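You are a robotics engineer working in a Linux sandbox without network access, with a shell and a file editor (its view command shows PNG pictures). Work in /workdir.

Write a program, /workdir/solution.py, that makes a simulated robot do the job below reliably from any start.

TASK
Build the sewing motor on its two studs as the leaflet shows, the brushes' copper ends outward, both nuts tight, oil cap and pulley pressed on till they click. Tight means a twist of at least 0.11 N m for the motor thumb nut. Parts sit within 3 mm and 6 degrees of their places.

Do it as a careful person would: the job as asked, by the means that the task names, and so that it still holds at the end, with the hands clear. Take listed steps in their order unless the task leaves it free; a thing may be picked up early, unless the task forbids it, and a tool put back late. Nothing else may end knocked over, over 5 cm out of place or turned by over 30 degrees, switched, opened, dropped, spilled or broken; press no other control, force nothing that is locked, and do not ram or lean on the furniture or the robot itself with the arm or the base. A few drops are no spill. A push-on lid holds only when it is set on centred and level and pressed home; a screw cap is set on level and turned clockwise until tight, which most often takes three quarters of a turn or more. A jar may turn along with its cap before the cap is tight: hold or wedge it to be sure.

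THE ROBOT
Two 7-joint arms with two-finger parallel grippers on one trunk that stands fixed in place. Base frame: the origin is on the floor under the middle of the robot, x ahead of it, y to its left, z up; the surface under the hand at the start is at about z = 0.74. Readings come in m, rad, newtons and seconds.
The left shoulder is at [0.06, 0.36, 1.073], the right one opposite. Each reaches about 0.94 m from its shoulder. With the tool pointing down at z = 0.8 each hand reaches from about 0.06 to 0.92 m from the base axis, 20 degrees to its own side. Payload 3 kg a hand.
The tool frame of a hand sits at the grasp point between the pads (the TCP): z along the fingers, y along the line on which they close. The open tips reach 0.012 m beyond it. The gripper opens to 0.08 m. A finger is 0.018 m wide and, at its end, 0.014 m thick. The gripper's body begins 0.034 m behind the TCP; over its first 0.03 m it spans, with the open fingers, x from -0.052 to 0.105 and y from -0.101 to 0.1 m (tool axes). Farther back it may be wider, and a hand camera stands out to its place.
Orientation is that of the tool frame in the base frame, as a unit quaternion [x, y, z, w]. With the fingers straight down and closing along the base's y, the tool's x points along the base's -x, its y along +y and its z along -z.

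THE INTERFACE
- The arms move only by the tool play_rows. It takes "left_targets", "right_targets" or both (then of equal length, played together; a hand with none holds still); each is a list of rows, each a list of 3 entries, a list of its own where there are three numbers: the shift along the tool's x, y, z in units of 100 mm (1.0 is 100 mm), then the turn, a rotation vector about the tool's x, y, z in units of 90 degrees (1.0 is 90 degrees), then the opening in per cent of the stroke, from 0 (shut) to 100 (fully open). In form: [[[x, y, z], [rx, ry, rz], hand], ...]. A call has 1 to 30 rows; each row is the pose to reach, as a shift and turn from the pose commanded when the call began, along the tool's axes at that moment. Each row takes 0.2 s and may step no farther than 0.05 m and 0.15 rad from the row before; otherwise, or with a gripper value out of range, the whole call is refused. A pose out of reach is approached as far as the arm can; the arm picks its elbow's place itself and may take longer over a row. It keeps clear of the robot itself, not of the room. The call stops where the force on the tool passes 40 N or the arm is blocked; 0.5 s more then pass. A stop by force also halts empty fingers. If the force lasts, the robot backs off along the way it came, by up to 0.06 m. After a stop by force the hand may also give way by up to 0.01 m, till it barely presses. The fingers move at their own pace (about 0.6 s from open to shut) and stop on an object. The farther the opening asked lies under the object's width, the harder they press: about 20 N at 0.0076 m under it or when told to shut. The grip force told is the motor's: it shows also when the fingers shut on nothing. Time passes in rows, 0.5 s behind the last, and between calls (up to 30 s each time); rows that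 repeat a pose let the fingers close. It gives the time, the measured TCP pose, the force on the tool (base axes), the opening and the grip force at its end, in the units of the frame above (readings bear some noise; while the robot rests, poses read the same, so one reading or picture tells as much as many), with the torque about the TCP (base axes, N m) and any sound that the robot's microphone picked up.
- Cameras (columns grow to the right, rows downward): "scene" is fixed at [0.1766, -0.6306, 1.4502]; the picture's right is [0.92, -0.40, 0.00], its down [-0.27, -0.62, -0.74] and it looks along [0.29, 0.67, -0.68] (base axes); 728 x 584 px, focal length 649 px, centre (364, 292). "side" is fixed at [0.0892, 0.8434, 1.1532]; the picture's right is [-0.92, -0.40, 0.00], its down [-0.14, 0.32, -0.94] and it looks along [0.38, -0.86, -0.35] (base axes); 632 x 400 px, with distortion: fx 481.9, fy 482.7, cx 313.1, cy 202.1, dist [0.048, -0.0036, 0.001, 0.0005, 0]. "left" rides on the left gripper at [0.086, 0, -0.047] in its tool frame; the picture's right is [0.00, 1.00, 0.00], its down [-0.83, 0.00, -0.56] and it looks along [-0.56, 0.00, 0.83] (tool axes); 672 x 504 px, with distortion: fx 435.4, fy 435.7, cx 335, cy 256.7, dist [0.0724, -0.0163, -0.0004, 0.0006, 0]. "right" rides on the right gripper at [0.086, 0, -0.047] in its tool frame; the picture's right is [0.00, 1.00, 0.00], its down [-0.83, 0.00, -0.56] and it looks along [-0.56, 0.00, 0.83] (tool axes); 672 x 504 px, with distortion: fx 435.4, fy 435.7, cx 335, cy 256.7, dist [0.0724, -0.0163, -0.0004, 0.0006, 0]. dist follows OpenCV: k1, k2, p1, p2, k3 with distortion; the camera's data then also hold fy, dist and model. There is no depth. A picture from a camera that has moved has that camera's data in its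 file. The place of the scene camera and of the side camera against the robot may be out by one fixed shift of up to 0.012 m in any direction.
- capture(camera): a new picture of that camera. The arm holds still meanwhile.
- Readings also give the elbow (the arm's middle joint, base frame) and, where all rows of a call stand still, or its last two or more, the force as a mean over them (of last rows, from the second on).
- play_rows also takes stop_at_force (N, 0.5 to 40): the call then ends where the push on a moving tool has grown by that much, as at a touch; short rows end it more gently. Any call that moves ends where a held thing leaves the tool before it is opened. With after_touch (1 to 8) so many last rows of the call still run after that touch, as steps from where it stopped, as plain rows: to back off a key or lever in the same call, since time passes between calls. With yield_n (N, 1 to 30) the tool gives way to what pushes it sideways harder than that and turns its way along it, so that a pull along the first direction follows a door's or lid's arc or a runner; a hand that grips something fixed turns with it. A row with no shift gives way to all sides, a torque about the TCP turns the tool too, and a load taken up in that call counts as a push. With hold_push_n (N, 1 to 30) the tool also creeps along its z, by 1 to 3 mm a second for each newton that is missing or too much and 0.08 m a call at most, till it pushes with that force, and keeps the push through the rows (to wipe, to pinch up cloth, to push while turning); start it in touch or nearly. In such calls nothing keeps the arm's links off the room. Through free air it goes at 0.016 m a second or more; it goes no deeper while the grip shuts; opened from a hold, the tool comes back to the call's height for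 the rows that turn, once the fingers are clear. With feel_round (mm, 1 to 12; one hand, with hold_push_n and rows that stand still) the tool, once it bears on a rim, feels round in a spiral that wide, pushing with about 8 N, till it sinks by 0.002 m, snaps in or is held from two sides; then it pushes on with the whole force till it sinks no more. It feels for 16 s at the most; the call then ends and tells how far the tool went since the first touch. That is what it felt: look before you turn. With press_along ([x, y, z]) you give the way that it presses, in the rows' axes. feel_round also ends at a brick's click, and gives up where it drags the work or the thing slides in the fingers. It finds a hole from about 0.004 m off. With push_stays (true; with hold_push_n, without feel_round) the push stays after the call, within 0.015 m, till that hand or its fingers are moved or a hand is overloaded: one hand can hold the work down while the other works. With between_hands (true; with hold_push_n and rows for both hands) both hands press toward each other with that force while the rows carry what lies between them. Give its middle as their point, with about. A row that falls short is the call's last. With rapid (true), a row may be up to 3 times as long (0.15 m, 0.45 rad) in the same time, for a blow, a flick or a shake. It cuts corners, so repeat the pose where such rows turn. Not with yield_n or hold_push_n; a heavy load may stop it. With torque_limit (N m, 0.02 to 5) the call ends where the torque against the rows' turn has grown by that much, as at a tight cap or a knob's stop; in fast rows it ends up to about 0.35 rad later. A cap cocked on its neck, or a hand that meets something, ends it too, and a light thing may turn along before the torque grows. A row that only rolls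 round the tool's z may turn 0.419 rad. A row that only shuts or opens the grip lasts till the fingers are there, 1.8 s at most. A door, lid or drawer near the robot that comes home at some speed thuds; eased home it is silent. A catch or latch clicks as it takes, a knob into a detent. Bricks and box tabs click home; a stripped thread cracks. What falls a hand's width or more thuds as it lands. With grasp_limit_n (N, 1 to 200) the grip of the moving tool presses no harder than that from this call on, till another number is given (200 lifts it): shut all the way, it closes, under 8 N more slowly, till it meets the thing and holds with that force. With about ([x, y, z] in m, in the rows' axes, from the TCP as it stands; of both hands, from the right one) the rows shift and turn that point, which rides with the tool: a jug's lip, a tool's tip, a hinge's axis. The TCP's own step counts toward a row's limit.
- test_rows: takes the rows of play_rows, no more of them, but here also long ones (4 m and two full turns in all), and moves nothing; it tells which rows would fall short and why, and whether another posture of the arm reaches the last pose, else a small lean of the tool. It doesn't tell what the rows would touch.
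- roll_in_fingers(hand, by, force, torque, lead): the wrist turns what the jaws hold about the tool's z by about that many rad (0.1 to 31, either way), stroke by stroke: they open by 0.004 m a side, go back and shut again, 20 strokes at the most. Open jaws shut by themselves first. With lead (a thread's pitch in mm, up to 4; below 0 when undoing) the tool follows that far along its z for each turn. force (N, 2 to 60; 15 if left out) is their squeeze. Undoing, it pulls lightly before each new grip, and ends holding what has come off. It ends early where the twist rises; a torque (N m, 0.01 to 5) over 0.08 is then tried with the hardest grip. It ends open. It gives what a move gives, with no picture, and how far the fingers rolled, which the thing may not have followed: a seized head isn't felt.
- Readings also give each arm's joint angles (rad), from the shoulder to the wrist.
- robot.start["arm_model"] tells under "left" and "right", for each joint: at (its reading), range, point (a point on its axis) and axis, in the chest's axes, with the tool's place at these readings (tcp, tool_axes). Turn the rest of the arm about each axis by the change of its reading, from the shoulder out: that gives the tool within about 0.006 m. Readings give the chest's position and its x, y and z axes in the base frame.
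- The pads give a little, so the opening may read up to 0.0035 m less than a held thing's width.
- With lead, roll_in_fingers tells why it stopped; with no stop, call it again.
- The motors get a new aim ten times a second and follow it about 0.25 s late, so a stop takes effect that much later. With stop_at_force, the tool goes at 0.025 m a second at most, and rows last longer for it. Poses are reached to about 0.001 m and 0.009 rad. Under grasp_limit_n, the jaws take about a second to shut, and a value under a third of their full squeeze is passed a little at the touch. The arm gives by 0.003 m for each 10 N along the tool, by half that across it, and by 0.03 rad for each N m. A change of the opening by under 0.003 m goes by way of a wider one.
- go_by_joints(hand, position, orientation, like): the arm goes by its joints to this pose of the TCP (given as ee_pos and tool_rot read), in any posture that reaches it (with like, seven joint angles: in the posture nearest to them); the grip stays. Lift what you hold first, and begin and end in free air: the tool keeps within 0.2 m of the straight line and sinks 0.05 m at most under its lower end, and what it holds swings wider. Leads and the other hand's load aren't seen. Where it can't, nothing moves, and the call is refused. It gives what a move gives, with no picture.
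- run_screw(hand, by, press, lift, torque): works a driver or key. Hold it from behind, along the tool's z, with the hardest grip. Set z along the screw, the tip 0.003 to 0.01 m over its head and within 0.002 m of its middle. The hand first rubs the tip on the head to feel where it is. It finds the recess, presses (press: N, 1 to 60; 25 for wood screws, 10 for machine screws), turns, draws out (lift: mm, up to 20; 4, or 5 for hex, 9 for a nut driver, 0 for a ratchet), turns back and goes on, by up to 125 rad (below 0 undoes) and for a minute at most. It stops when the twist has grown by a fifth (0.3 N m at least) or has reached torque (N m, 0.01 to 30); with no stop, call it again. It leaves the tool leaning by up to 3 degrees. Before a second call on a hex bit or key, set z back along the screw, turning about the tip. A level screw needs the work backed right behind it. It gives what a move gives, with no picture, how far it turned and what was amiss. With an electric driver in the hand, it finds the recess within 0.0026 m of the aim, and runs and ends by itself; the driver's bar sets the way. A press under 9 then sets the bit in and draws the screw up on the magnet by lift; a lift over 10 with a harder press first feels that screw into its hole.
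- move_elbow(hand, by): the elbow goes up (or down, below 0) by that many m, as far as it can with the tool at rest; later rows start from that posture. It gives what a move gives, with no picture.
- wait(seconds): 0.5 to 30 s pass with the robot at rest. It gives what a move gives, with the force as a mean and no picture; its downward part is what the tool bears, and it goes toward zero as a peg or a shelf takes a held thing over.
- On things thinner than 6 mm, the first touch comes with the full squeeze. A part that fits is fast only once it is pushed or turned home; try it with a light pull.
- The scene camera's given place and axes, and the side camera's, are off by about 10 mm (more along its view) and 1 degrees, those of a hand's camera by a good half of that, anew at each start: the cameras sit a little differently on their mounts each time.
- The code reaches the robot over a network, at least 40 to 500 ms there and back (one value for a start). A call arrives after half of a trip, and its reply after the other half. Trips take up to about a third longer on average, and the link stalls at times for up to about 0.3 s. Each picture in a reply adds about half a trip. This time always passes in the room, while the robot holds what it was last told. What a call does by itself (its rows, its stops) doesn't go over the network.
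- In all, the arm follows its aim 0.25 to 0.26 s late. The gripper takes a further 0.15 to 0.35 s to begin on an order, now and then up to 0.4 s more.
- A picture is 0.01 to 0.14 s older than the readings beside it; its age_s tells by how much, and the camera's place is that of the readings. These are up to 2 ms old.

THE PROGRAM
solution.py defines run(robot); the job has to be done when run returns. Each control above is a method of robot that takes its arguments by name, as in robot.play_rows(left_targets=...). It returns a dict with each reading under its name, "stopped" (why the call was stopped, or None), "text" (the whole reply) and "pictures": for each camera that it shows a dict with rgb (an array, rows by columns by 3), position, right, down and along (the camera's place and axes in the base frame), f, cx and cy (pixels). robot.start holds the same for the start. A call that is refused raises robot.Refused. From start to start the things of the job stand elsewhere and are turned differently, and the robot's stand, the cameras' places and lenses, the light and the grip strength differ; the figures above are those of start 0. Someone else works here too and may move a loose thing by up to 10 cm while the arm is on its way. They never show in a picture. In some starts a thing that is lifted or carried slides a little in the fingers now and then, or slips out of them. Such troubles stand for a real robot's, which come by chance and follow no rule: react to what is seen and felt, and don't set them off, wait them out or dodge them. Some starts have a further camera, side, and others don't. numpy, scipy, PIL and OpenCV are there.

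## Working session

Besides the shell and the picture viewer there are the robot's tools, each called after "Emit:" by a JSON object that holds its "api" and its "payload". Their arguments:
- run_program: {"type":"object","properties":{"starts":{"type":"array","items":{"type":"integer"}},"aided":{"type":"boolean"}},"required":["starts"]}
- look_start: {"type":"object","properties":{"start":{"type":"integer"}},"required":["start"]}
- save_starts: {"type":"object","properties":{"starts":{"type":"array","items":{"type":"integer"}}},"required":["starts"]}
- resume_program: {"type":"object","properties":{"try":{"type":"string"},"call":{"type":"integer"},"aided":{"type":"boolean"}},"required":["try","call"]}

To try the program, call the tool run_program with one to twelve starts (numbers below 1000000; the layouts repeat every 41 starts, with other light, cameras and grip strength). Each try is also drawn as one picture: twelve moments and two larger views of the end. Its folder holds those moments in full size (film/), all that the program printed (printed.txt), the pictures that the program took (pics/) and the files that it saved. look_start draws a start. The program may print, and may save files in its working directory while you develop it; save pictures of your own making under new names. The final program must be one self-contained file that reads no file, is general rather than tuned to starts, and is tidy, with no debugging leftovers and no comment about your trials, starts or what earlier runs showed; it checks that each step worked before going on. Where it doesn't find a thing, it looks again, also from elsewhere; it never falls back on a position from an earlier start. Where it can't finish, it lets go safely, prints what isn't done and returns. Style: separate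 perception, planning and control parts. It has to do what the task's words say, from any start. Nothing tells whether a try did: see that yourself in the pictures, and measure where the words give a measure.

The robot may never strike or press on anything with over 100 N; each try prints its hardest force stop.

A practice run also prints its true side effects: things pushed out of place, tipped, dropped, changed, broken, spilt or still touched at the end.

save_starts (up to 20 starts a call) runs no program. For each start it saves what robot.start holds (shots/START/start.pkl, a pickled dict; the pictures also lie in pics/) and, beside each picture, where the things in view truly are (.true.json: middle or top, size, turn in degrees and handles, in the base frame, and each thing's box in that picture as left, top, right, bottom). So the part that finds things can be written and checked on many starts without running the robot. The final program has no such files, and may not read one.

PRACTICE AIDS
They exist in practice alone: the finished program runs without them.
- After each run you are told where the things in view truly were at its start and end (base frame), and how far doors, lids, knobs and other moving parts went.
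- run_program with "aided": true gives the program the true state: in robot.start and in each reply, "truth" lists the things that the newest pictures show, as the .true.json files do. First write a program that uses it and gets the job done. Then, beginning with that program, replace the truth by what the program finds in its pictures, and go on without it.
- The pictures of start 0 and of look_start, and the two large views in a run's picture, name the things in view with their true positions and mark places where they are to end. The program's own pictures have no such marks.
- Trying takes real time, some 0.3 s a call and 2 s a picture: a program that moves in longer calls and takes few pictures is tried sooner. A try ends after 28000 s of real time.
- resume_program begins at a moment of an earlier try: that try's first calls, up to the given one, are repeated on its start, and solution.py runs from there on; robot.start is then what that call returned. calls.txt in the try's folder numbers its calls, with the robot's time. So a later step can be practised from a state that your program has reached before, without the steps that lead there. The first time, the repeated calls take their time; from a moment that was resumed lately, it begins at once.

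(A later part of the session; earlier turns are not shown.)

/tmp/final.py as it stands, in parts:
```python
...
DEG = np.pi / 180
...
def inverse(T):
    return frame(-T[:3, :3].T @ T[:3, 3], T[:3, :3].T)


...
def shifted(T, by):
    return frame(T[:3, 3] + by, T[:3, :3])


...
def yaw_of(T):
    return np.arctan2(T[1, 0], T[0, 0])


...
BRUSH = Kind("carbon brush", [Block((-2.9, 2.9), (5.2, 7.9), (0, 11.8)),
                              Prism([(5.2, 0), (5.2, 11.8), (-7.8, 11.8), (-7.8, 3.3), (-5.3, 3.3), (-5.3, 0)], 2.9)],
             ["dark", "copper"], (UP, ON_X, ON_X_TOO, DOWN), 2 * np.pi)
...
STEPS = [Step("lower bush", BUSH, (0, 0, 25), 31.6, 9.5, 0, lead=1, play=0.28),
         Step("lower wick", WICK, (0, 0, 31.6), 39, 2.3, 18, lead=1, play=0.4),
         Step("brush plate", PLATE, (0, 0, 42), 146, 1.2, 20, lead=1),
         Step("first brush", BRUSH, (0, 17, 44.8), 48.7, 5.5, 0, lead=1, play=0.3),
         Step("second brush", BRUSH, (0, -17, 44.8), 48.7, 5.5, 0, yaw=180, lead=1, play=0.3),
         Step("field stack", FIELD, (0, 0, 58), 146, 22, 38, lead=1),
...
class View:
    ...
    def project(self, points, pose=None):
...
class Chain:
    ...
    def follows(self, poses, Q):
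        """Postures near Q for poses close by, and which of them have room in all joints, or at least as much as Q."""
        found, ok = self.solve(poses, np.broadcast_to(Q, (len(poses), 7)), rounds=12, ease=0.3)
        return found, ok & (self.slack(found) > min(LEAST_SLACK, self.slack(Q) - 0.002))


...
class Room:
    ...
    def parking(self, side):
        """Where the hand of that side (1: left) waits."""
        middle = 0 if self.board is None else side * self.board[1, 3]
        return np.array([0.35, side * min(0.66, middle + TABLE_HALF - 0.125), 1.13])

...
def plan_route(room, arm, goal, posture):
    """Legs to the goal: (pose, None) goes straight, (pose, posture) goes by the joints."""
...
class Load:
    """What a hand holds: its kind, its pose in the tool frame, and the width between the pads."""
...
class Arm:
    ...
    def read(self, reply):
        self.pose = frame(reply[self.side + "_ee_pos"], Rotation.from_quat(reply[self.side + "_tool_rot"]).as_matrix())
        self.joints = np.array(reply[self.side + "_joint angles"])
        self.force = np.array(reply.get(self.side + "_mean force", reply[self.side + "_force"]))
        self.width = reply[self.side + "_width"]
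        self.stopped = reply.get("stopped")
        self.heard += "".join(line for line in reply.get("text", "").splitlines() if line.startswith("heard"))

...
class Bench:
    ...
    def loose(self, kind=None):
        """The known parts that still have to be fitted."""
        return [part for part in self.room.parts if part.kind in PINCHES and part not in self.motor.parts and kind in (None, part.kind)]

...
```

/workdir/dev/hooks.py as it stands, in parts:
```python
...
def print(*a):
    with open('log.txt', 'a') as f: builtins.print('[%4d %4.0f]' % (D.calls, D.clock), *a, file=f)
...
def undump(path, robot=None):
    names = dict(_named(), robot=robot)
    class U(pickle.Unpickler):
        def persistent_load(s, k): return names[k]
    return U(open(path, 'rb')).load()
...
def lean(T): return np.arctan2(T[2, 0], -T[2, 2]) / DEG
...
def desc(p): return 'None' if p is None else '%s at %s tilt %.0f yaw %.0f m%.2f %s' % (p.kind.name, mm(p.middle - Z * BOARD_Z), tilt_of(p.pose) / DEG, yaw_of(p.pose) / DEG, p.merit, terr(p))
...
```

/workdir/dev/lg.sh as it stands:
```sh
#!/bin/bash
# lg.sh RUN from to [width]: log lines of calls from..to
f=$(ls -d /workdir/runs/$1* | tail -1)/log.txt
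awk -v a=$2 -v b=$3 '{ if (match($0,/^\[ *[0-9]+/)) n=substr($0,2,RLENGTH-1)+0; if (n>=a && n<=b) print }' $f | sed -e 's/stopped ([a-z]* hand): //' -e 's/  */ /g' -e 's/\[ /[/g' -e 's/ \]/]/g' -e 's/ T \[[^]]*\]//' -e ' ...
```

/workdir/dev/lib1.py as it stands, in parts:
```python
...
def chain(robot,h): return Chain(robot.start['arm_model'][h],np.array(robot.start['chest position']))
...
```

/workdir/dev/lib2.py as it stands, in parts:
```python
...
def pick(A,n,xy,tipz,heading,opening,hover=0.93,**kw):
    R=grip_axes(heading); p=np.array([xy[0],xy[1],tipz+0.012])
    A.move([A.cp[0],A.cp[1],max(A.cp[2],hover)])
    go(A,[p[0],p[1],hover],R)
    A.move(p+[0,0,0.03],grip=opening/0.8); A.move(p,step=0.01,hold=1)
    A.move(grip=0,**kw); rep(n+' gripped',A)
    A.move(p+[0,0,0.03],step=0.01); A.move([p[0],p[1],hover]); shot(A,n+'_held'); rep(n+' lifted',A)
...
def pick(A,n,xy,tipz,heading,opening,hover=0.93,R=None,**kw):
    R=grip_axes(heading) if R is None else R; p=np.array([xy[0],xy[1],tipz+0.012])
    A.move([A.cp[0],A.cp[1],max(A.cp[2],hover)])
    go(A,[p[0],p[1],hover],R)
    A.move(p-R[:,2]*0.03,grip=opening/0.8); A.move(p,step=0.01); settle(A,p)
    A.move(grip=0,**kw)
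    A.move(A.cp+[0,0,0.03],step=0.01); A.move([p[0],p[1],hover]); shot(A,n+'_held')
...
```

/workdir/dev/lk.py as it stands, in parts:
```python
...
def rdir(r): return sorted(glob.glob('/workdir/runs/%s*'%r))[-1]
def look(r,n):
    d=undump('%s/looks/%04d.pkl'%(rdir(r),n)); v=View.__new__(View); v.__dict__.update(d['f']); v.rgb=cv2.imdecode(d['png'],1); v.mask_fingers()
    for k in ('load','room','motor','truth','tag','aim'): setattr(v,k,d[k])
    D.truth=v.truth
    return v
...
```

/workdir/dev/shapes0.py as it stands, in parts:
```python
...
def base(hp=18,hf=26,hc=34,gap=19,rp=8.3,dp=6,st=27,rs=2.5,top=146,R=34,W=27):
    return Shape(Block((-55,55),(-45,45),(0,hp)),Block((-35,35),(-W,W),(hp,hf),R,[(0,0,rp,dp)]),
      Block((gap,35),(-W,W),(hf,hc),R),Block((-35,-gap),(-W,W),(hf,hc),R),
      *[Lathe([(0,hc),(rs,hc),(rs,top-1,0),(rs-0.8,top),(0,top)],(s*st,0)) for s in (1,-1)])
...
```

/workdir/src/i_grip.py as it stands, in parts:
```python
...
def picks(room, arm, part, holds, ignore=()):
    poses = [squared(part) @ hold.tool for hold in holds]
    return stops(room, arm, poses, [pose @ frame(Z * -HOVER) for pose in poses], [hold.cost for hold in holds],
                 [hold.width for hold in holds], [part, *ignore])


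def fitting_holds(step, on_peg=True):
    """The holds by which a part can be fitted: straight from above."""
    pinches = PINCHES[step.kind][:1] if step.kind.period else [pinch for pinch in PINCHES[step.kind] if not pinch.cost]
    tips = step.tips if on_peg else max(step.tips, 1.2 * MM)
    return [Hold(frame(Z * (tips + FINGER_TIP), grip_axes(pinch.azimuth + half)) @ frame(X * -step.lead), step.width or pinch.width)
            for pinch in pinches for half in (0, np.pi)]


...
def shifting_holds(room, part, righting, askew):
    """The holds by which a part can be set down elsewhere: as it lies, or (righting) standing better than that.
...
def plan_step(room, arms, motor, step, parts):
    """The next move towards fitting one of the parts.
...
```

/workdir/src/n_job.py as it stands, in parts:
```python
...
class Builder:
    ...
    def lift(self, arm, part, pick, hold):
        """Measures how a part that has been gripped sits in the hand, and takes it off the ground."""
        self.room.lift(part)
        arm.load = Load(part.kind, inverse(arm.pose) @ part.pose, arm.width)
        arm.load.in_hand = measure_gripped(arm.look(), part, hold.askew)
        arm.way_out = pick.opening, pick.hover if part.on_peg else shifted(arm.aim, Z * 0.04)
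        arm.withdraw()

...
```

```bash
cd /workdir; bash dev/lg.sh 040_start295 225 302 160 | grep -v "^$" | tail -60
```

```text
[229 330] resight carbon brush at [455.2 357.5 5.9] tilt 0 yaw -156 m0.66 truth-[-0.2 -0.5 0.1] tilt0 moved [-0.1 0.3 -0.]
[235 337] gripped w14.3 in hand [1.3 -0.2 17.9] vs [1.3 -0.4 18.3] m0.53 grip 39.3 truth-[-0.3 -0.3 -0.3] tilt0
[240 348] load m0.58 w14.3 truth-[0.2 -0.1 0.3] tilt0
[240 348] miss(tool) [0.1 0.6] z190.7 pose-aim [0.1 -0.6 -0.2] base [498.1 84.1] 80.11 m0.53 F [-0.1 -0.09 -0.05]
[242 355] pushed True in 1 short -0.5 F [-0.1 0.2 0.]
[244 356] load m0.53 w14.3 truth-[-0.1 0. -0.2] tilt0
[244 356] miss(tool) [-0.4 -0.4] z69.2 pose-aim [0.2 -0.5 0.4] base [498.5 83.7] 79.57 m0.32 F [0.12 -0.23 -0.06]
[247 359] load m0.43 w14.3 truth-[0.1 0.3 -0.3] tilt0
[247 359] miss(tool) [0.3 0.5] z69.3 pose-aim [-0.3 -0.8 0.3] base [498.1 83.9] 79.16 m0.34 F [0.02 0.09 0.2]
[250 362] load m0.46 w14.3 truth-[-0.1 0.1 -0.5] tilt0
[250 362] miss(tool) [-0.2 -0.4] z69.5 pose-aim [0.4 -0.5 0.1] base [498.3 83.7] 79.06 m0.34 F [-0.01 0.06 0.07]
[253 365] load m0.47 w14.3 truth-[0.1 0.2 -0.6] tilt0
[253 365] miss(tool) [0.6 0.2] z69.6 pose-aim [-0.5 -0.8 0.] base [498.3 83.8] 79.08 m0.35 F [0. 0.03 -0.43]
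[256 367] load m0.47 w14.3 truth-[0.1 0.4 0.2] tilt0
[256 367] miss(tool) [0.2 -0.4] z69.8 pose-aim [-0.6 -0. -0.2] base [498.1 83.8] 79.12 m0.34 F [0.16 0.14 0.14]
[259 370] load m0.47 w14.3 truth-[-0.1 0.6 0.2] tilt0
[259 370] miss(tool) [0.1 -0.3] z69.8 pose-aim [-0.6 0.1 -0.2] base [498.1 83.8] 79.03 m0.35 F [-0.24 -0.12 0.22]
[260 372] . z62.9 F [-0.5 -0.8 0.2] stopped in row 2 (left hand): the force on the tool passed its limit at 40 N
[260 372] pushed True in 1 short 0.2 F [-0.5 -0.8 0.2]
[265 378] seated carbon brush at [481.1 85.6 51.7] tilt 1 yaw 79 m0.55 truth-[-0.1 1.4 -0.7] tilt0 off [-0.3 -0.7 1.]
[265 378] == second brush real 363
[265 378] plan right carbon brush lean -0 head -153 c6.2 open+5 PUT lean -0 tilt 0 at [371.7 -69.2]
[269 388] REFUSED go_by_joints it found no way there; nothing moved {'position': array([0.3 , 0.39, 0.8]), 'like': array([1.26, 1.18, -0. , 0.87, 0. , 1.09, 0.7
[271 390] REFUSED go_by_joints it found no way there; nothing moved {'position': array([0.3 , 0.39, 0.8]), 'like': array([1.26, 1.18, -0. , 0.87, 0. , 1.09, 0.7
[273 391] REFUSED go_by_joints it found no way there; nothing moved {'position': array([0.3 , 0.39, 0.8]), 'like': array([1.26, 1.18, -0. , 0.87, 0. , 1.09, 0.7
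[276 396] resight carbon brush at [303.9 394.6 -6.1] tilt 0 yaw 27 m0.64 truth-[0.1 0.4 0.1] tilt0 moved [0.3 0. -0.]
[282 404] gripped w15.2 in hand [-3.8 -0.3 13.7] vs [-3.8 -0.1 13.8] m0.40 grip 38.9 truth-[0. 0.6 -0.] tilt0
[283 406] > set_down
[285 408] second brush: the right arm didn't get there (out of reach)
[285 408] > set_down
[287 409] second brush: the right arm didn't get there (out of reach)
[287 409] > set_down
[289 411] second brush: the right arm didn't get there (out of reach)
[289 411] > set_down
[291 413] second brush: the right arm didn't get there (out of reach)
[291 413] > set_down
[293 415] second brush: the right arm didn't get there (out of reach)
[293 415] > set_down
[295 417] second brush: the right arm didn't get there (out of reach)
[295 417] > set_down
[297 419] the right arm didn't get there (out of reach)
[297 419] > set_down
[299 420] the right arm didn't get there (out of reach)
[299 420] > set_down
[301 422] the right arm didn't get there (out of reach)
[301 422] Not done: the second brush isn't fitted; the field stack isn't fitted; the armature isn't fitted; the fan isn't fitted; the thrust washer isn't fitted
[301 422] END real 400 cpu 28
```

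```bash
cd /workdir; bash dev/lg.sh 040_start312 70 420 150 | grep -v -E "load m|miss\(tool|resight|identify|examine" | head -70; grep "true" runs/040_start312/log.txt | sed 's/  */ /g' | cut -c1-90
```

```text
[76 136] plan right bearing bush lean -0 head -180 c0.7 open+14 
[87 150] gripped w14.8 in hand [0.7 0. 21.6] vs [0.7 -0. 21.8] m0.64 grip 26.4 truth-[-0.1 0. -0.1] tilt0
[94 167] pushed True in 1 short 0.0 F [-0.8 0.1 -0.9]
[113 190] seated bearing bush at [633.2 37. 32.4] tilt 0 yaw 87 m0.11 truth-[-0.2 -1. 3.6] tilt51 off [0.1 0. 0.4]
[118 198] seated bearing bush at [632.9 36.6 33.4] tilt 0 yaw 87 m0.21 truth-[0.1 -0.6 2.6] tilt51 off [-0. -0.2 1.4]
[123 207] seated bearing bush at [633. 36.9 31.5] tilt 1 yaw 86 m0.23 truth-[-0. -0.9 4.5] tilt51 off [-0. 0. -0.5]
[123 207] == lower wick real 192
[123 207] plan right oil wick lean -0 head 15 c0.2 open+14 
[134 224] gripped w26.9 in hand [0.9 -0.1 13.2] vs [0.9 -0.5 14.3] m0.47 grip 25.7 truth-[-0. 0.2 -0.5] tilt3
[141 240] pushed True in 1 short -0.6 F [-0.5 0.5 -0.5]
[157 259] seated oil wick at [633. 37. 42.7] tilt 2 yaw 87 m0.30 truth-[0. 1. 0.3] tilt11 off [-0.2 -0.1 7.7]
[162 267] seated oil wick at [633.1 37.7 42.9] tilt 10 yaw 88 m0.78 truth-[-0.1 0.3 0.1] tilt11 off [-0. 0.2 7.9]
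[167 277] seated oil wick at [632.9 37.8 43.] tilt 7 yaw 86 m0.67 truth-[0.1 0.2 0.] tilt11 off [-0.2 0.5 8.]
[167 277] > drive_home
[180 303] seated oil wick at [633.1 37.4 42.1] tilt 7 yaw 88 m0.79 truth-[-1.1 -0.4 0.9] tilt9 off [0. -0.1 7.1]
[185 313] seated oil wick at [632.7 37.5 43.2] tilt 6 yaw 87 m0.67 truth-[-0.7 -0.5 -0.2] tilt9 off [-0.1 0. 8.2]
[185 313] > drive_home
[198 339] seated oil wick at [633. 37. 41.6] tilt 5 yaw 87 m0.77 truth-[-1. 0. 1.4] tilt8 off [0.1 -0.3 6.6]
[203 349] seated oil wick at [632.8 37.3 43.4] tilt 6 yaw 87 m0.70 truth-[-0.8 -0.3 -0.4] tilt8 off [-0.1 -0.2 8.4]
[203 349] == brush plate real 298
[203 349] plan right brush plate lean 0 head -21 c0.2 open+12 PUT lean 0 tilt 0 at [561.6 -299.1]
[214 365] gripped w67.3 in hand [0.6 -0.1 13.2] vs [0.6 0.4 13.4] m0.50 grip 26.0 truth-[-0.3 0.3 -0.2] tilt0
[215 367] > set_down
[220 373] > let_go
[222 378] . z13.4 F [-0.1 -0.2 0.1] stopped in row 8 (right hand): FORCE; lies on the row's line, as far along as t
[224 380] == brush plate real 330
[224 380] plan right brush plate lean -0 head -111 c0.2 open+14 
[236 398] gripped w53.6 in hand [1.2 -0. 12.3] vs [1.2 0.2 13.2] m0.47 grip 25.6 truth-[0.2 -0.4 0.1] tilt0
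[243 408] pushed True in 1 short -1.2 F [0.1 1. 0.2]
[252 420] . z147.5 F [0. -0.6 0.3] stopped in row 6 (right hand): FORCE; lies on the row's line, as far along as t
[254 422] . z147.6 F [0.1 0.1 0.1] stopped in row 3 (right hand): FORCE; lies on the row's line, as far along as t
[256 425] . z147.5 F [-0.4 0.2 0.3] stopped in row 3 (right hand): FORCE; lies on the row's line, as far along as t
[258 428] . z146.8 F [-1.2 -0.7 -1.5] stopped in row 3 (right hand): FORCE; lies on the row's line, as far along as t
[260 431] . z147.5 F [-1.3 -2.5 0.5] stopped in row 3 (right hand): FORCE; lies on the row's line, as far along as t
[262 437] pushed True in 11 short -1.4 F [0.5 -0.9 0.4]
[267 444] seated brush plate at [632.8 36.9 54.2] tilt 1 yaw 86 m0.58 truth-[0.2 0.1 -0.2] tilt1 off [-0.4 -0.1 4.3]
[271 450] seated brush plate at [632.9 36.9 53.8] tilt 1 yaw 86 m0.62 truth-[0.1 0.1 0.2] tilt1 off [0. -0.2 3.8]
[275 460] seated brush plate at [633. 37.2 54.1] tilt 1 yaw 86 m0.71 truth-[0. -0.2 -0.1] tilt1 off [0.1 -0. 4.2]
[275 460] > drive_home
[286 484] seated brush plate at [632.8 36.6 53.7] tilt 0 yaw 86 m0.62 truth-[0.2 0.4 0.3] tilt0 off [-0.2 -0.4 3.7]
[290 493] seated brush plate at [633. 37. 54.] tilt 0 yaw 86 m0.70 truth-[-0. 0. 0.] tilt0 off [0.1 -0.3 4.]
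[290 493] > drive_home
[296 509] . z64.6 F [1.3 -0.4 2.] stopped in row 26 (right hand): FORCE; lies on the row's line, as far along as 
[301 518] seated brush plate at [632.6 36.5 53.2] tilt 0 yaw 86 m0.65 truth-[0.4 0.5 -0.2] tilt0 off [-0.1 -0.4 3.2]
[305 527] seated brush plate at [632.8 36.8 53.7] tilt 0 yaw 86 m0.70 truth-[0.2 0.2 -0.7] tilt0 off [0.1 -0.3 3.8]
[305 527] == first brush real 491
[318 547] plan right carbon brush lean 0 head 24 c0.1 open+14 
[328 561] gripped w14.9 in hand [1.6 -0.4 16.6] vs [1.6 0.1 17.] m0.48 grip 26.4 truth-[-0.2 -0.1 -0.3] tilt0
[335 576] pushed True in 1 short 0.1 F [0.3 -0.2 0.7]
[356 601] . z65.8 F [0.4 0.3 0.4] stopped in row 2 (right hand): FORCE; lies on the row's line, as far along as t
[366 614] pushed True in 11 short 1.9 F [-1. -0.6 5.]
[371 621] seated carbon brush at [616.2 37.5 54.7] tilt 1 yaw 88 m0.54 truth-[-0.2 1.5 -1.7] tilt2 off [-0.3 -1. 4.]
[375 628] seated carbon brush at [615.2 37.9 53.9] tilt 2 yaw 90 m0.39 truth-[0.8 1.1 -0.9] tilt2 off [-0.5 -0.4 3.2]
[379 637] seated carbon brush at [615. 37.4 51.7] tilt 0 yaw 87 m0.32 truth-[1. 1.6 1.3] tilt2 off [-0.6 -0.8 1.]
[379 637] > drive_home
[385 652] . z71.3 F [-0.2 0.5 2.7] stopped in row 27 (right hand): FORCE; lies on the row's line, as far along as 
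[390 661] seated carbon brush at [615.3 37.8 51.7] tilt 2 yaw 86 m0.59 truth-[0.7 0.2 1.3] tilt3 off [-0.5 -0.6 1.]
[390 661] == second brush real 654
[390 661] plan right carbon brush lean -0 head -131 c0.2 open+14 
[402 677] gripped w15.0 in hand [0.5 0.3 17.5] vs [0.5 -0. 17.5] m0.50 grip 25.5 truth-[0.2 -0.2 0.1] tilt0
[409 692] pushed True in 1 short -0.2 F [-0.1 -0.7 0.2]
[1082 1927] true folded blue shorts [-774. 180.2 -5. ] tilt 0 yaw 179
[1082 1927] true folded red t-shirt [660.8 152.6 -2. ] tilt 0 yaw 179
[1082 1927] true folded blue shorts [-765.1 166.1 11. ] tilt 0 yaw 180
[1082 1927] true folded red t-shirt [656.9 162.6 19. ] tilt 0 yaw -179
[1082 1927] true bearing bush [-0.1 -0.5 32. ] tilt 0 yaw -15
[1082 1927] true felt oil wick [-0.1 0.5 35. ] tilt 0 yaw 81
[1082 1927] true brush plate [-0.1 -0.5 50. ] tilt 0 yaw 180
[1082 1927] true carbon brush [-1. 16.5 51. ] tilt 0 yaw -0
[1082 1927] true carbon brush [ -0.2 -16.5 51. ] tilt 0 yaw 180
[1082 1927] true lower end shield [-0.1 0.5 73. ] tilt 0 yaw 180
[1082 1927] true field stack [-0.1 -0.5 82. ] tilt 0 yaw 180
[1082 1927] true armature [-0.1 -0.5 88. ] tilt 0 yaw 89
[1082 1927] true cooling fan [ -0.1 -0.5 109. ] tilt 0 yaw -177
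[1082 1927] true upper end shield [ -0.1 -0.5 112. ] tilt 0 yaw 180
[1082 1927] true thrust washer [ -0.1 -0.5 116. ] tilt 0 yaw -150
[1082 1927] true bearing bush [ -0.1 -0.5 125. ] tilt 0 yaw 57
[1082 1927] true felt oil wick [ -0.1 -0.5 128. ] tilt 0 yaw 125
[1082 1927] true stud sleeve [-26.1 0.7 130. ] tilt 0 yaw -159
[1082 1927] true stud sleeve [ 25.9 0.4 130. ] tilt 0 yaw -106
[1082 1927] true oil cap [ -0.1 -0.5 130. ] tilt 0 yaw -37
[1082 1927] true motor thumb nut [ 25.9 0.4 142. ] tilt 0 yaw -93
[1082 1927] true motor thumb nut [-27.1 0.7 142. ] tilt 0 yaw 2
[1082 1927] true belt pulley [ -0.1 -0.5 145. ] tilt 0 yaw 108
```

```bash
cd /workdir; export OMP_NUM_THREADS=1 OPENBLAS_NUM_THREADS=1; ls runs/040_start295; sed -n 266,290p runs/040_start295/calls.txt; cat > dev/t58.py <<'E'
exec(open('/workdir/dev/lk.py').read().split("if __name__")[0])
b=undump(rdir('040_start295')+'/state/265.pkl'); room=b.room
p=b.loose(BRUSH)[0]; print(desc(p), 'board',room.board[:3,3])
pl=plan_step(room,b.arms,b.motor,STEPS[4],[p]); arm=pl.arm
print(arm.side,pl.pick.pose,pl.pick.posture,pl.pick.cost,'put',pl.put.hover,pl.put.posture)
print('range',arm.chain.low,arm.chain.high)
for a in b.arms:
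    for nm,H in (('fit',fitting_holds(STEPS[4],False)),('shift',shifting_holds(room,p,False,False)),('askew',shifting_holds(room,p,False,True))):
        print(a.side,nm,len(H),[(round(s.cost,1),round(lean(s.pose)),round(yaw_of(s.pose)/DEG)) for s in itertools.islice(picks(room,a,p,H),4)])
room.lift(p); arm.aim=arm.pose=shifted(pl.pick.pose,Z*0.04); arm.joints=arm.chain.follows(arm.aim[None],pl.pick.posture)[0][0]; arm.width=0.015
arm.load=Load(BRUSH,inverse(pl.pick.pose)@p.pose,0.015)
for pose,j in plan_route(room,arm,pl.put.hover,pl.put.posture): print(pose[:3,3],j)
print('left',b.arms[0].pose[:3,3],room.parking(1))
E
python dev/t58.py
```

```text
calls.txt
film
film.png
log.txt
looks
pics
printed.txt
solution.py
state
266 389.7 s go_by_joints
267 391.2 s go_by_joints
268 395.3 s play_rows
269 396.4 s wait
270 396.6 s capture
271 398.4 s play_rows
272 400.7 s play_rows
273 401.8 s wait
274 403.1 s play_rows
275 404.3 s wait
276 404.4 s capture
277 405.8 s play_rows
278 406.7 s play_rows
279 407.6 s play_rows
280 408.6 s play_rows
281 409.4 s play_rows
282 410.4 s play_rows
283 411.2 s play_rows
284 412.2 s play_rows
285 413.1 s play_rows
286 414.1 s play_rows
287 414.9 s play_rows
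288 415.9 s play_rows
289 416.8 s play_rows
290 417.7 s play_rows
carbon brush at [303.6 394.5  -6.1] tilt 0 yaw 27 m0.64  board [0.4747 0.0398 0.752 ]
right [[-0.8922 -0.4517  0.      0.3001]
 [-0.4517  0.8922 -0.      0.3927]
 [-0.     -0.     -1.      0.7535]
 [ 0.      0.      0.      1.    ]] [ 1.2621  1.1835 -0.0002  0.8713  0.0003  1.0868  0.7934] 6.186097005531584 put [[-0.5468 -0.8372  0.      0.3696]
 [-0.8372  0.5468  0.     -0.0726]
 [-0.      0.     -1.      0.806 ]
 [ 0.      0.      0.      1.    ]] [ 0.7481  0.2331  0.0002  2.6408 -0.      0.2677 -0.2439]
range [-2.8623 -1.7279 -2.8623  0.1047 -2.8623 -0.576  -3.6477] [2.8623 1.7279 2.8623 3.0369 2.8623 3.1241 2.0769]
left fit 2 []
left shift 22 []
left askew 35 [(np.float64(4.2), 20, -168), (np.float64(5.2), 20, -157), (np.float64(5.6), 20, 177)]
right fit 2 []
right shift 22 [(np.float64(6.2), 0, -153), (np.float64(6.4), 0, 27)]
right askew 35 [(np.float64(5.4), 0, -153), (np.float64(5.6), 0, 27), (np.float64(5.6), 0, -168), (np.float64(5.8), 0, 12)]
[0.3001 0.3927 0.86  ] None
[ 0.3696 -0.0726  0.895 ] [ 0.748  -0.0403  0.0003  2.654   0.0001  0.5279 -0.244 ]
[ 0.3696 -0.0726  0.806 ] None
left [0.4816 0.0863 0.9432] [0.35 0.66 1.13]
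```

```bash
cd /workdir; export OMP_NUM_THREADS=1 OPENBLAS_NUM_THREADS=1; bash dev/lg.sh 040_start312 87 114 170; bash dev/lg.sh 038_start258 60 135 170 | grep -A30 "gripped" | grep -B14 -m1 seated; ls runs/040_start312/looks | sed -n 20,34p | tr '\n' ' '; python dev/lk.py 040_start312 108 113 118 123
```

```text
[87 150] gripped w14.8 in hand [0.7 0. 21.6] vs [0.7 -0. 21.8] m0.64 grip 26.4 truth-[-0.1 0. -0.1] tilt0
[92 159] load m0.68 w14.8 truth-[-0.1 -0.1 -0.4] tilt0
[92 159] miss(tool) [0.2 0.] z195.0 pose-aim [0.1 -0.2 -0.5] base [633.1 36.9] 86.78 m0.56 F [-0.02 0.14 -0.12]
[94 167] pushed True in 1 short 0.0 F [-0.8 0.1 -0.9]
[96 168] load m0.52 w14.8 truth-[0.2 -0.6 0.] tilt0
[96 168] miss(tool) [0.4 -0.2] z58.6 pose-aim [-0.6 0.2 -0.1] base [633. 37.2] 86.95 m0.46 F [-0.14 -0.13 -0.15]
[99 172] load m0.52 w14.8 truth-[0.2 -0.6 0.1] tilt0
[99 172] miss(tool) [0.5 -0.2] z58.5 pose-aim [-0.9 0.3 0.] base [632.9 37.1] 86.94 m0.46 F [-0.13 0. -0.27]
[102 175] load m0.54 w14.8 truth-[0.3 -0.5 -0.2] tilt0
[102 175] miss(tool) [-0.7 -0.2] z58.8 pose-aim [-0.1 0.5 -0.3] base [632.9 37.1] 86.80 m0.47 F [-0.15 -0.07 -0.07]
[105 178] load m0.50 w14.8 truth-[0.1 -0.6 0.3] tilt0
[105 178] miss(tool) [-0.6 -0.2] z58.3 pose-aim [0.3 0.5 0.2] base [633.1 37.1] 86.82 m0.45 F [-0.22 -0.09 -0.14]
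[108 182] load m0.53 w14.8 truth-[0.1 -0.7 -0.3] tilt0
[108 182] miss(tool) [0.3 -0.1] z58.9 pose-aim [-0.3 0.7 -0.4] base [633. 37.3] 86.93 m0.46 F [0.04 0.18 -0.13]
[113 190] seated bearing bush at [633.2 37. 32.4] tilt 0 yaw 87 m0.11 truth-[-0.2 -1. 3.6] tilt51 off [0.1 0. 0.4]
[88 154] miss(tool) [0.4 0.3] z194.5 pose-aim [0.2 -0.5 0.] base [478.1 -22.6] 23.65 m0.54 F [0.09 0.02 -0.74]
[90 162] pushed True in 1 short -0.1 F [-0.1 0.2 -0.2]
[92 163] load m0.44 w14.7 truth-[0. 0.4 -0.5] tilt0
[92 163] miss(tool) [0. -0.7] z58.4 pose-aim [-0.2 0.2 0.1] base [477.7 -22.7] 23.65 m0.42 F [0.07 0.04 -0.13]
[95 166] load m0.49 w14.7 truth-[0.5 0.5 -0.2] tilt0
[95 166] miss(tool) [-1.1 -0.1] z59.1 pose-aim [0.6 0.1 -0.6] base [477.5 -22.8] 23.34 m0.41 F [-0.04 0.11 -0.33]
[98 169] load m0.45 w14.7 truth-[-0.4 0.2 -0.7] tilt0
[98 169] miss(tool) [0.5 -0.3] z58.6 pose-aim [0.1 0.4 -0.1] base [477.7 -22.8] 23.53 m0.43 F [-0.14 -0.35 -0.38]
[101 172] load m0.45 w14.7 truth-[-0.4 0.2 -0.2] tilt0
[101 172] miss(tool) [0.6 -0.1] z59.1 pose-aim [-0.3 0.6 -0.6] base [477.9 -22.8] 23.79 m0.43 F [-0.02 0.15 -0.16]
[104 174] load m0.51 w14.7 truth-[0. 0.1 -0.3] tilt0
[104 174] miss(tool) [-0.5 0.6] z59.2 pose-aim [0.3 -0.1 -0.7] base [477.8 -22.8] 24.16 m0.44 F [0.03 -0.07 -0.35]
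[107 177] load m0.45 w14.7 truth-[-0.3 0.4 -1.] tilt0
[107 177] miss(tool) [0.2 -0.] z58.9 pose-aim [-0.5 0.4 -0.4] base [477.5 -23.3] 24.21 m0.40 F [0.08 -0.07 -0.11]
[112 184] seated bearing bush at [478.1 -23.3 31.1] tilt 2 yaw 24 m0.31 truth-[-0.1 1.3 3.9] tilt40 off [0.2 -0.1 -0.9]
0068.pkl 0073.pkl 0076.pkl 0080.pkl 0087.pkl 0092.pkl 0096.pkl 0099.pkl 0102.pkl 0105.pkl 0108.pkl 0112.pkl 0118.pkl 0123.pkl 0127.pkl Traceback (most recent call last):
  File "/workdir/dev/lk.py", line 20, in <module>
    v=look(sys.argv[1],int(a.rstrip('o'))); im=draw(v,items(v)) if a.endswith('o') else raw(v)
  File "/workdir/dev/lk.py", line 8, in look
    d=undump('%s/looks/%04d.pkl'%(rdir(r),n)); v=View.__new__(View); v.__dict__.update(d['f']); v.rgb=cv2.imdecode(d['png'],1); v.mask_fingers()
  File "<string>", line 29, in undump
FileNotFoundError: [Errno 2] No such file or directory: '/workdir/runs/040_start312/looks/0113.pkl'
```

View /tmp/m.png

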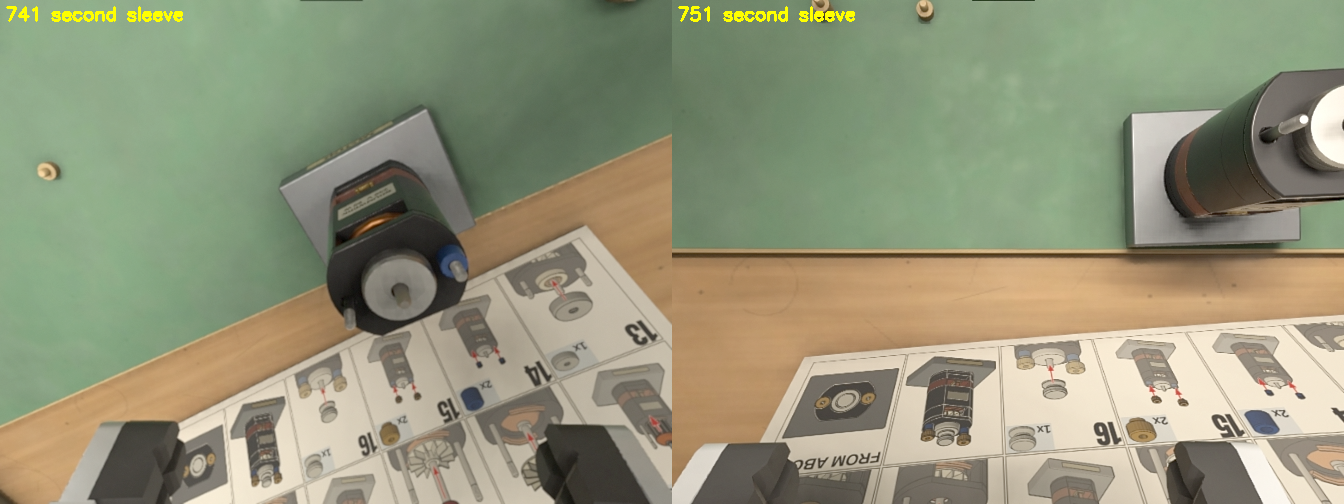

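```bash
cd /workdir; export OMP_NUM_THREADS=1 OPENBLAS_NUM_THREADS=1; cat dev/lk.py; cat > dev/t59.py <<'E'
exec(open('/workdir/dev/lk.py').read().split("if __name__")[0])
ims=[]
for r,n in (('040_start312',108),('040_start312',112),('040_start312',118),('040_start312',123),('038_start258',107),('038_start258',111)):
    v=look(r,n); c=v.project(v.d['motor'].base.pose[:3,3]+Z*0.036) if hasattr(v,'d') else v.project(v.motor.base.pose[:3,3]+Z*0.036)
    im=cv2.getRectSubPix(v.rgb,(160,160),tuple(map(float,c))); ims.append(cv2.resize((255*(im/255.)**0.7).astype(np.uint8),None,fx=2.6,fy=2.6,interpolation=cv2.INTER_CUBIC))
cv2.imwrite('/tmp/m.png',np.vstack([np.hstack(ims[:3]),np.hstack(ims[3:])])[...,::-1])
E
python dev/t59.py
```

```text
# loads looks of dev runs
exec(open('/workdir/dev/p0.py').read())
run=None
_h=open('/workdir/dev/hooks.py').read()
exec(_h[:_h.index('def saved_look')].replace("def print(*a)","def _p(*a)").replace('precision=2','precision=4'))
def rdir(r): return sorted(glob.glob('/workdir/runs/%s*'%r))[-1]
def look(r,n):
    d=undump('%s/looks/%04d.pkl'%(rdir(r),n)); v=View.__new__(View); v.__dict__.update(d['f']); v.rgb=cv2.imdecode(d['png'],1); v.mask_fingers()
    for k in ('load','room','motor','truth','tag','aim'): setattr(v,k,d[k])
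    D.truth=v.truth
    return v
def looks(r): return sorted(int(os.path.basename(f)[:4]) for f in glob.glob(rdir(r)+'/looks/*.pkl'))
def items(v):
    out=[(p.shape,p.pose) for p in (v.motor.parts if v.motor else [])]
    return out+([(v.load.shape,v.tool@v.load.in_hand)] if v.load else [])
def raw(v,gamma=0.7): return (255*(v.rgb/255.)**gamma).astype(np.uint8)
if __name__=='__main__' and len(sys.argv)>2 and sys.argv[0].endswith('lk.py'):
    ims=[]
    for a in sys.argv[2:]:
        v=look(sys.argv[1],int(a.rstrip('o'))); im=draw(v,items(v)) if a.endswith('o') else raw(v)
        im=np.ascontiguousarray(im); cv2.putText(im,a+' '+v.tag,(5,20),0,0.6,(255,255,0),2); ims.append(im)
    sheet(ims,2 if len(ims)<=4 else 3,1.0 if len(ims)<=4 else 0.75)
```

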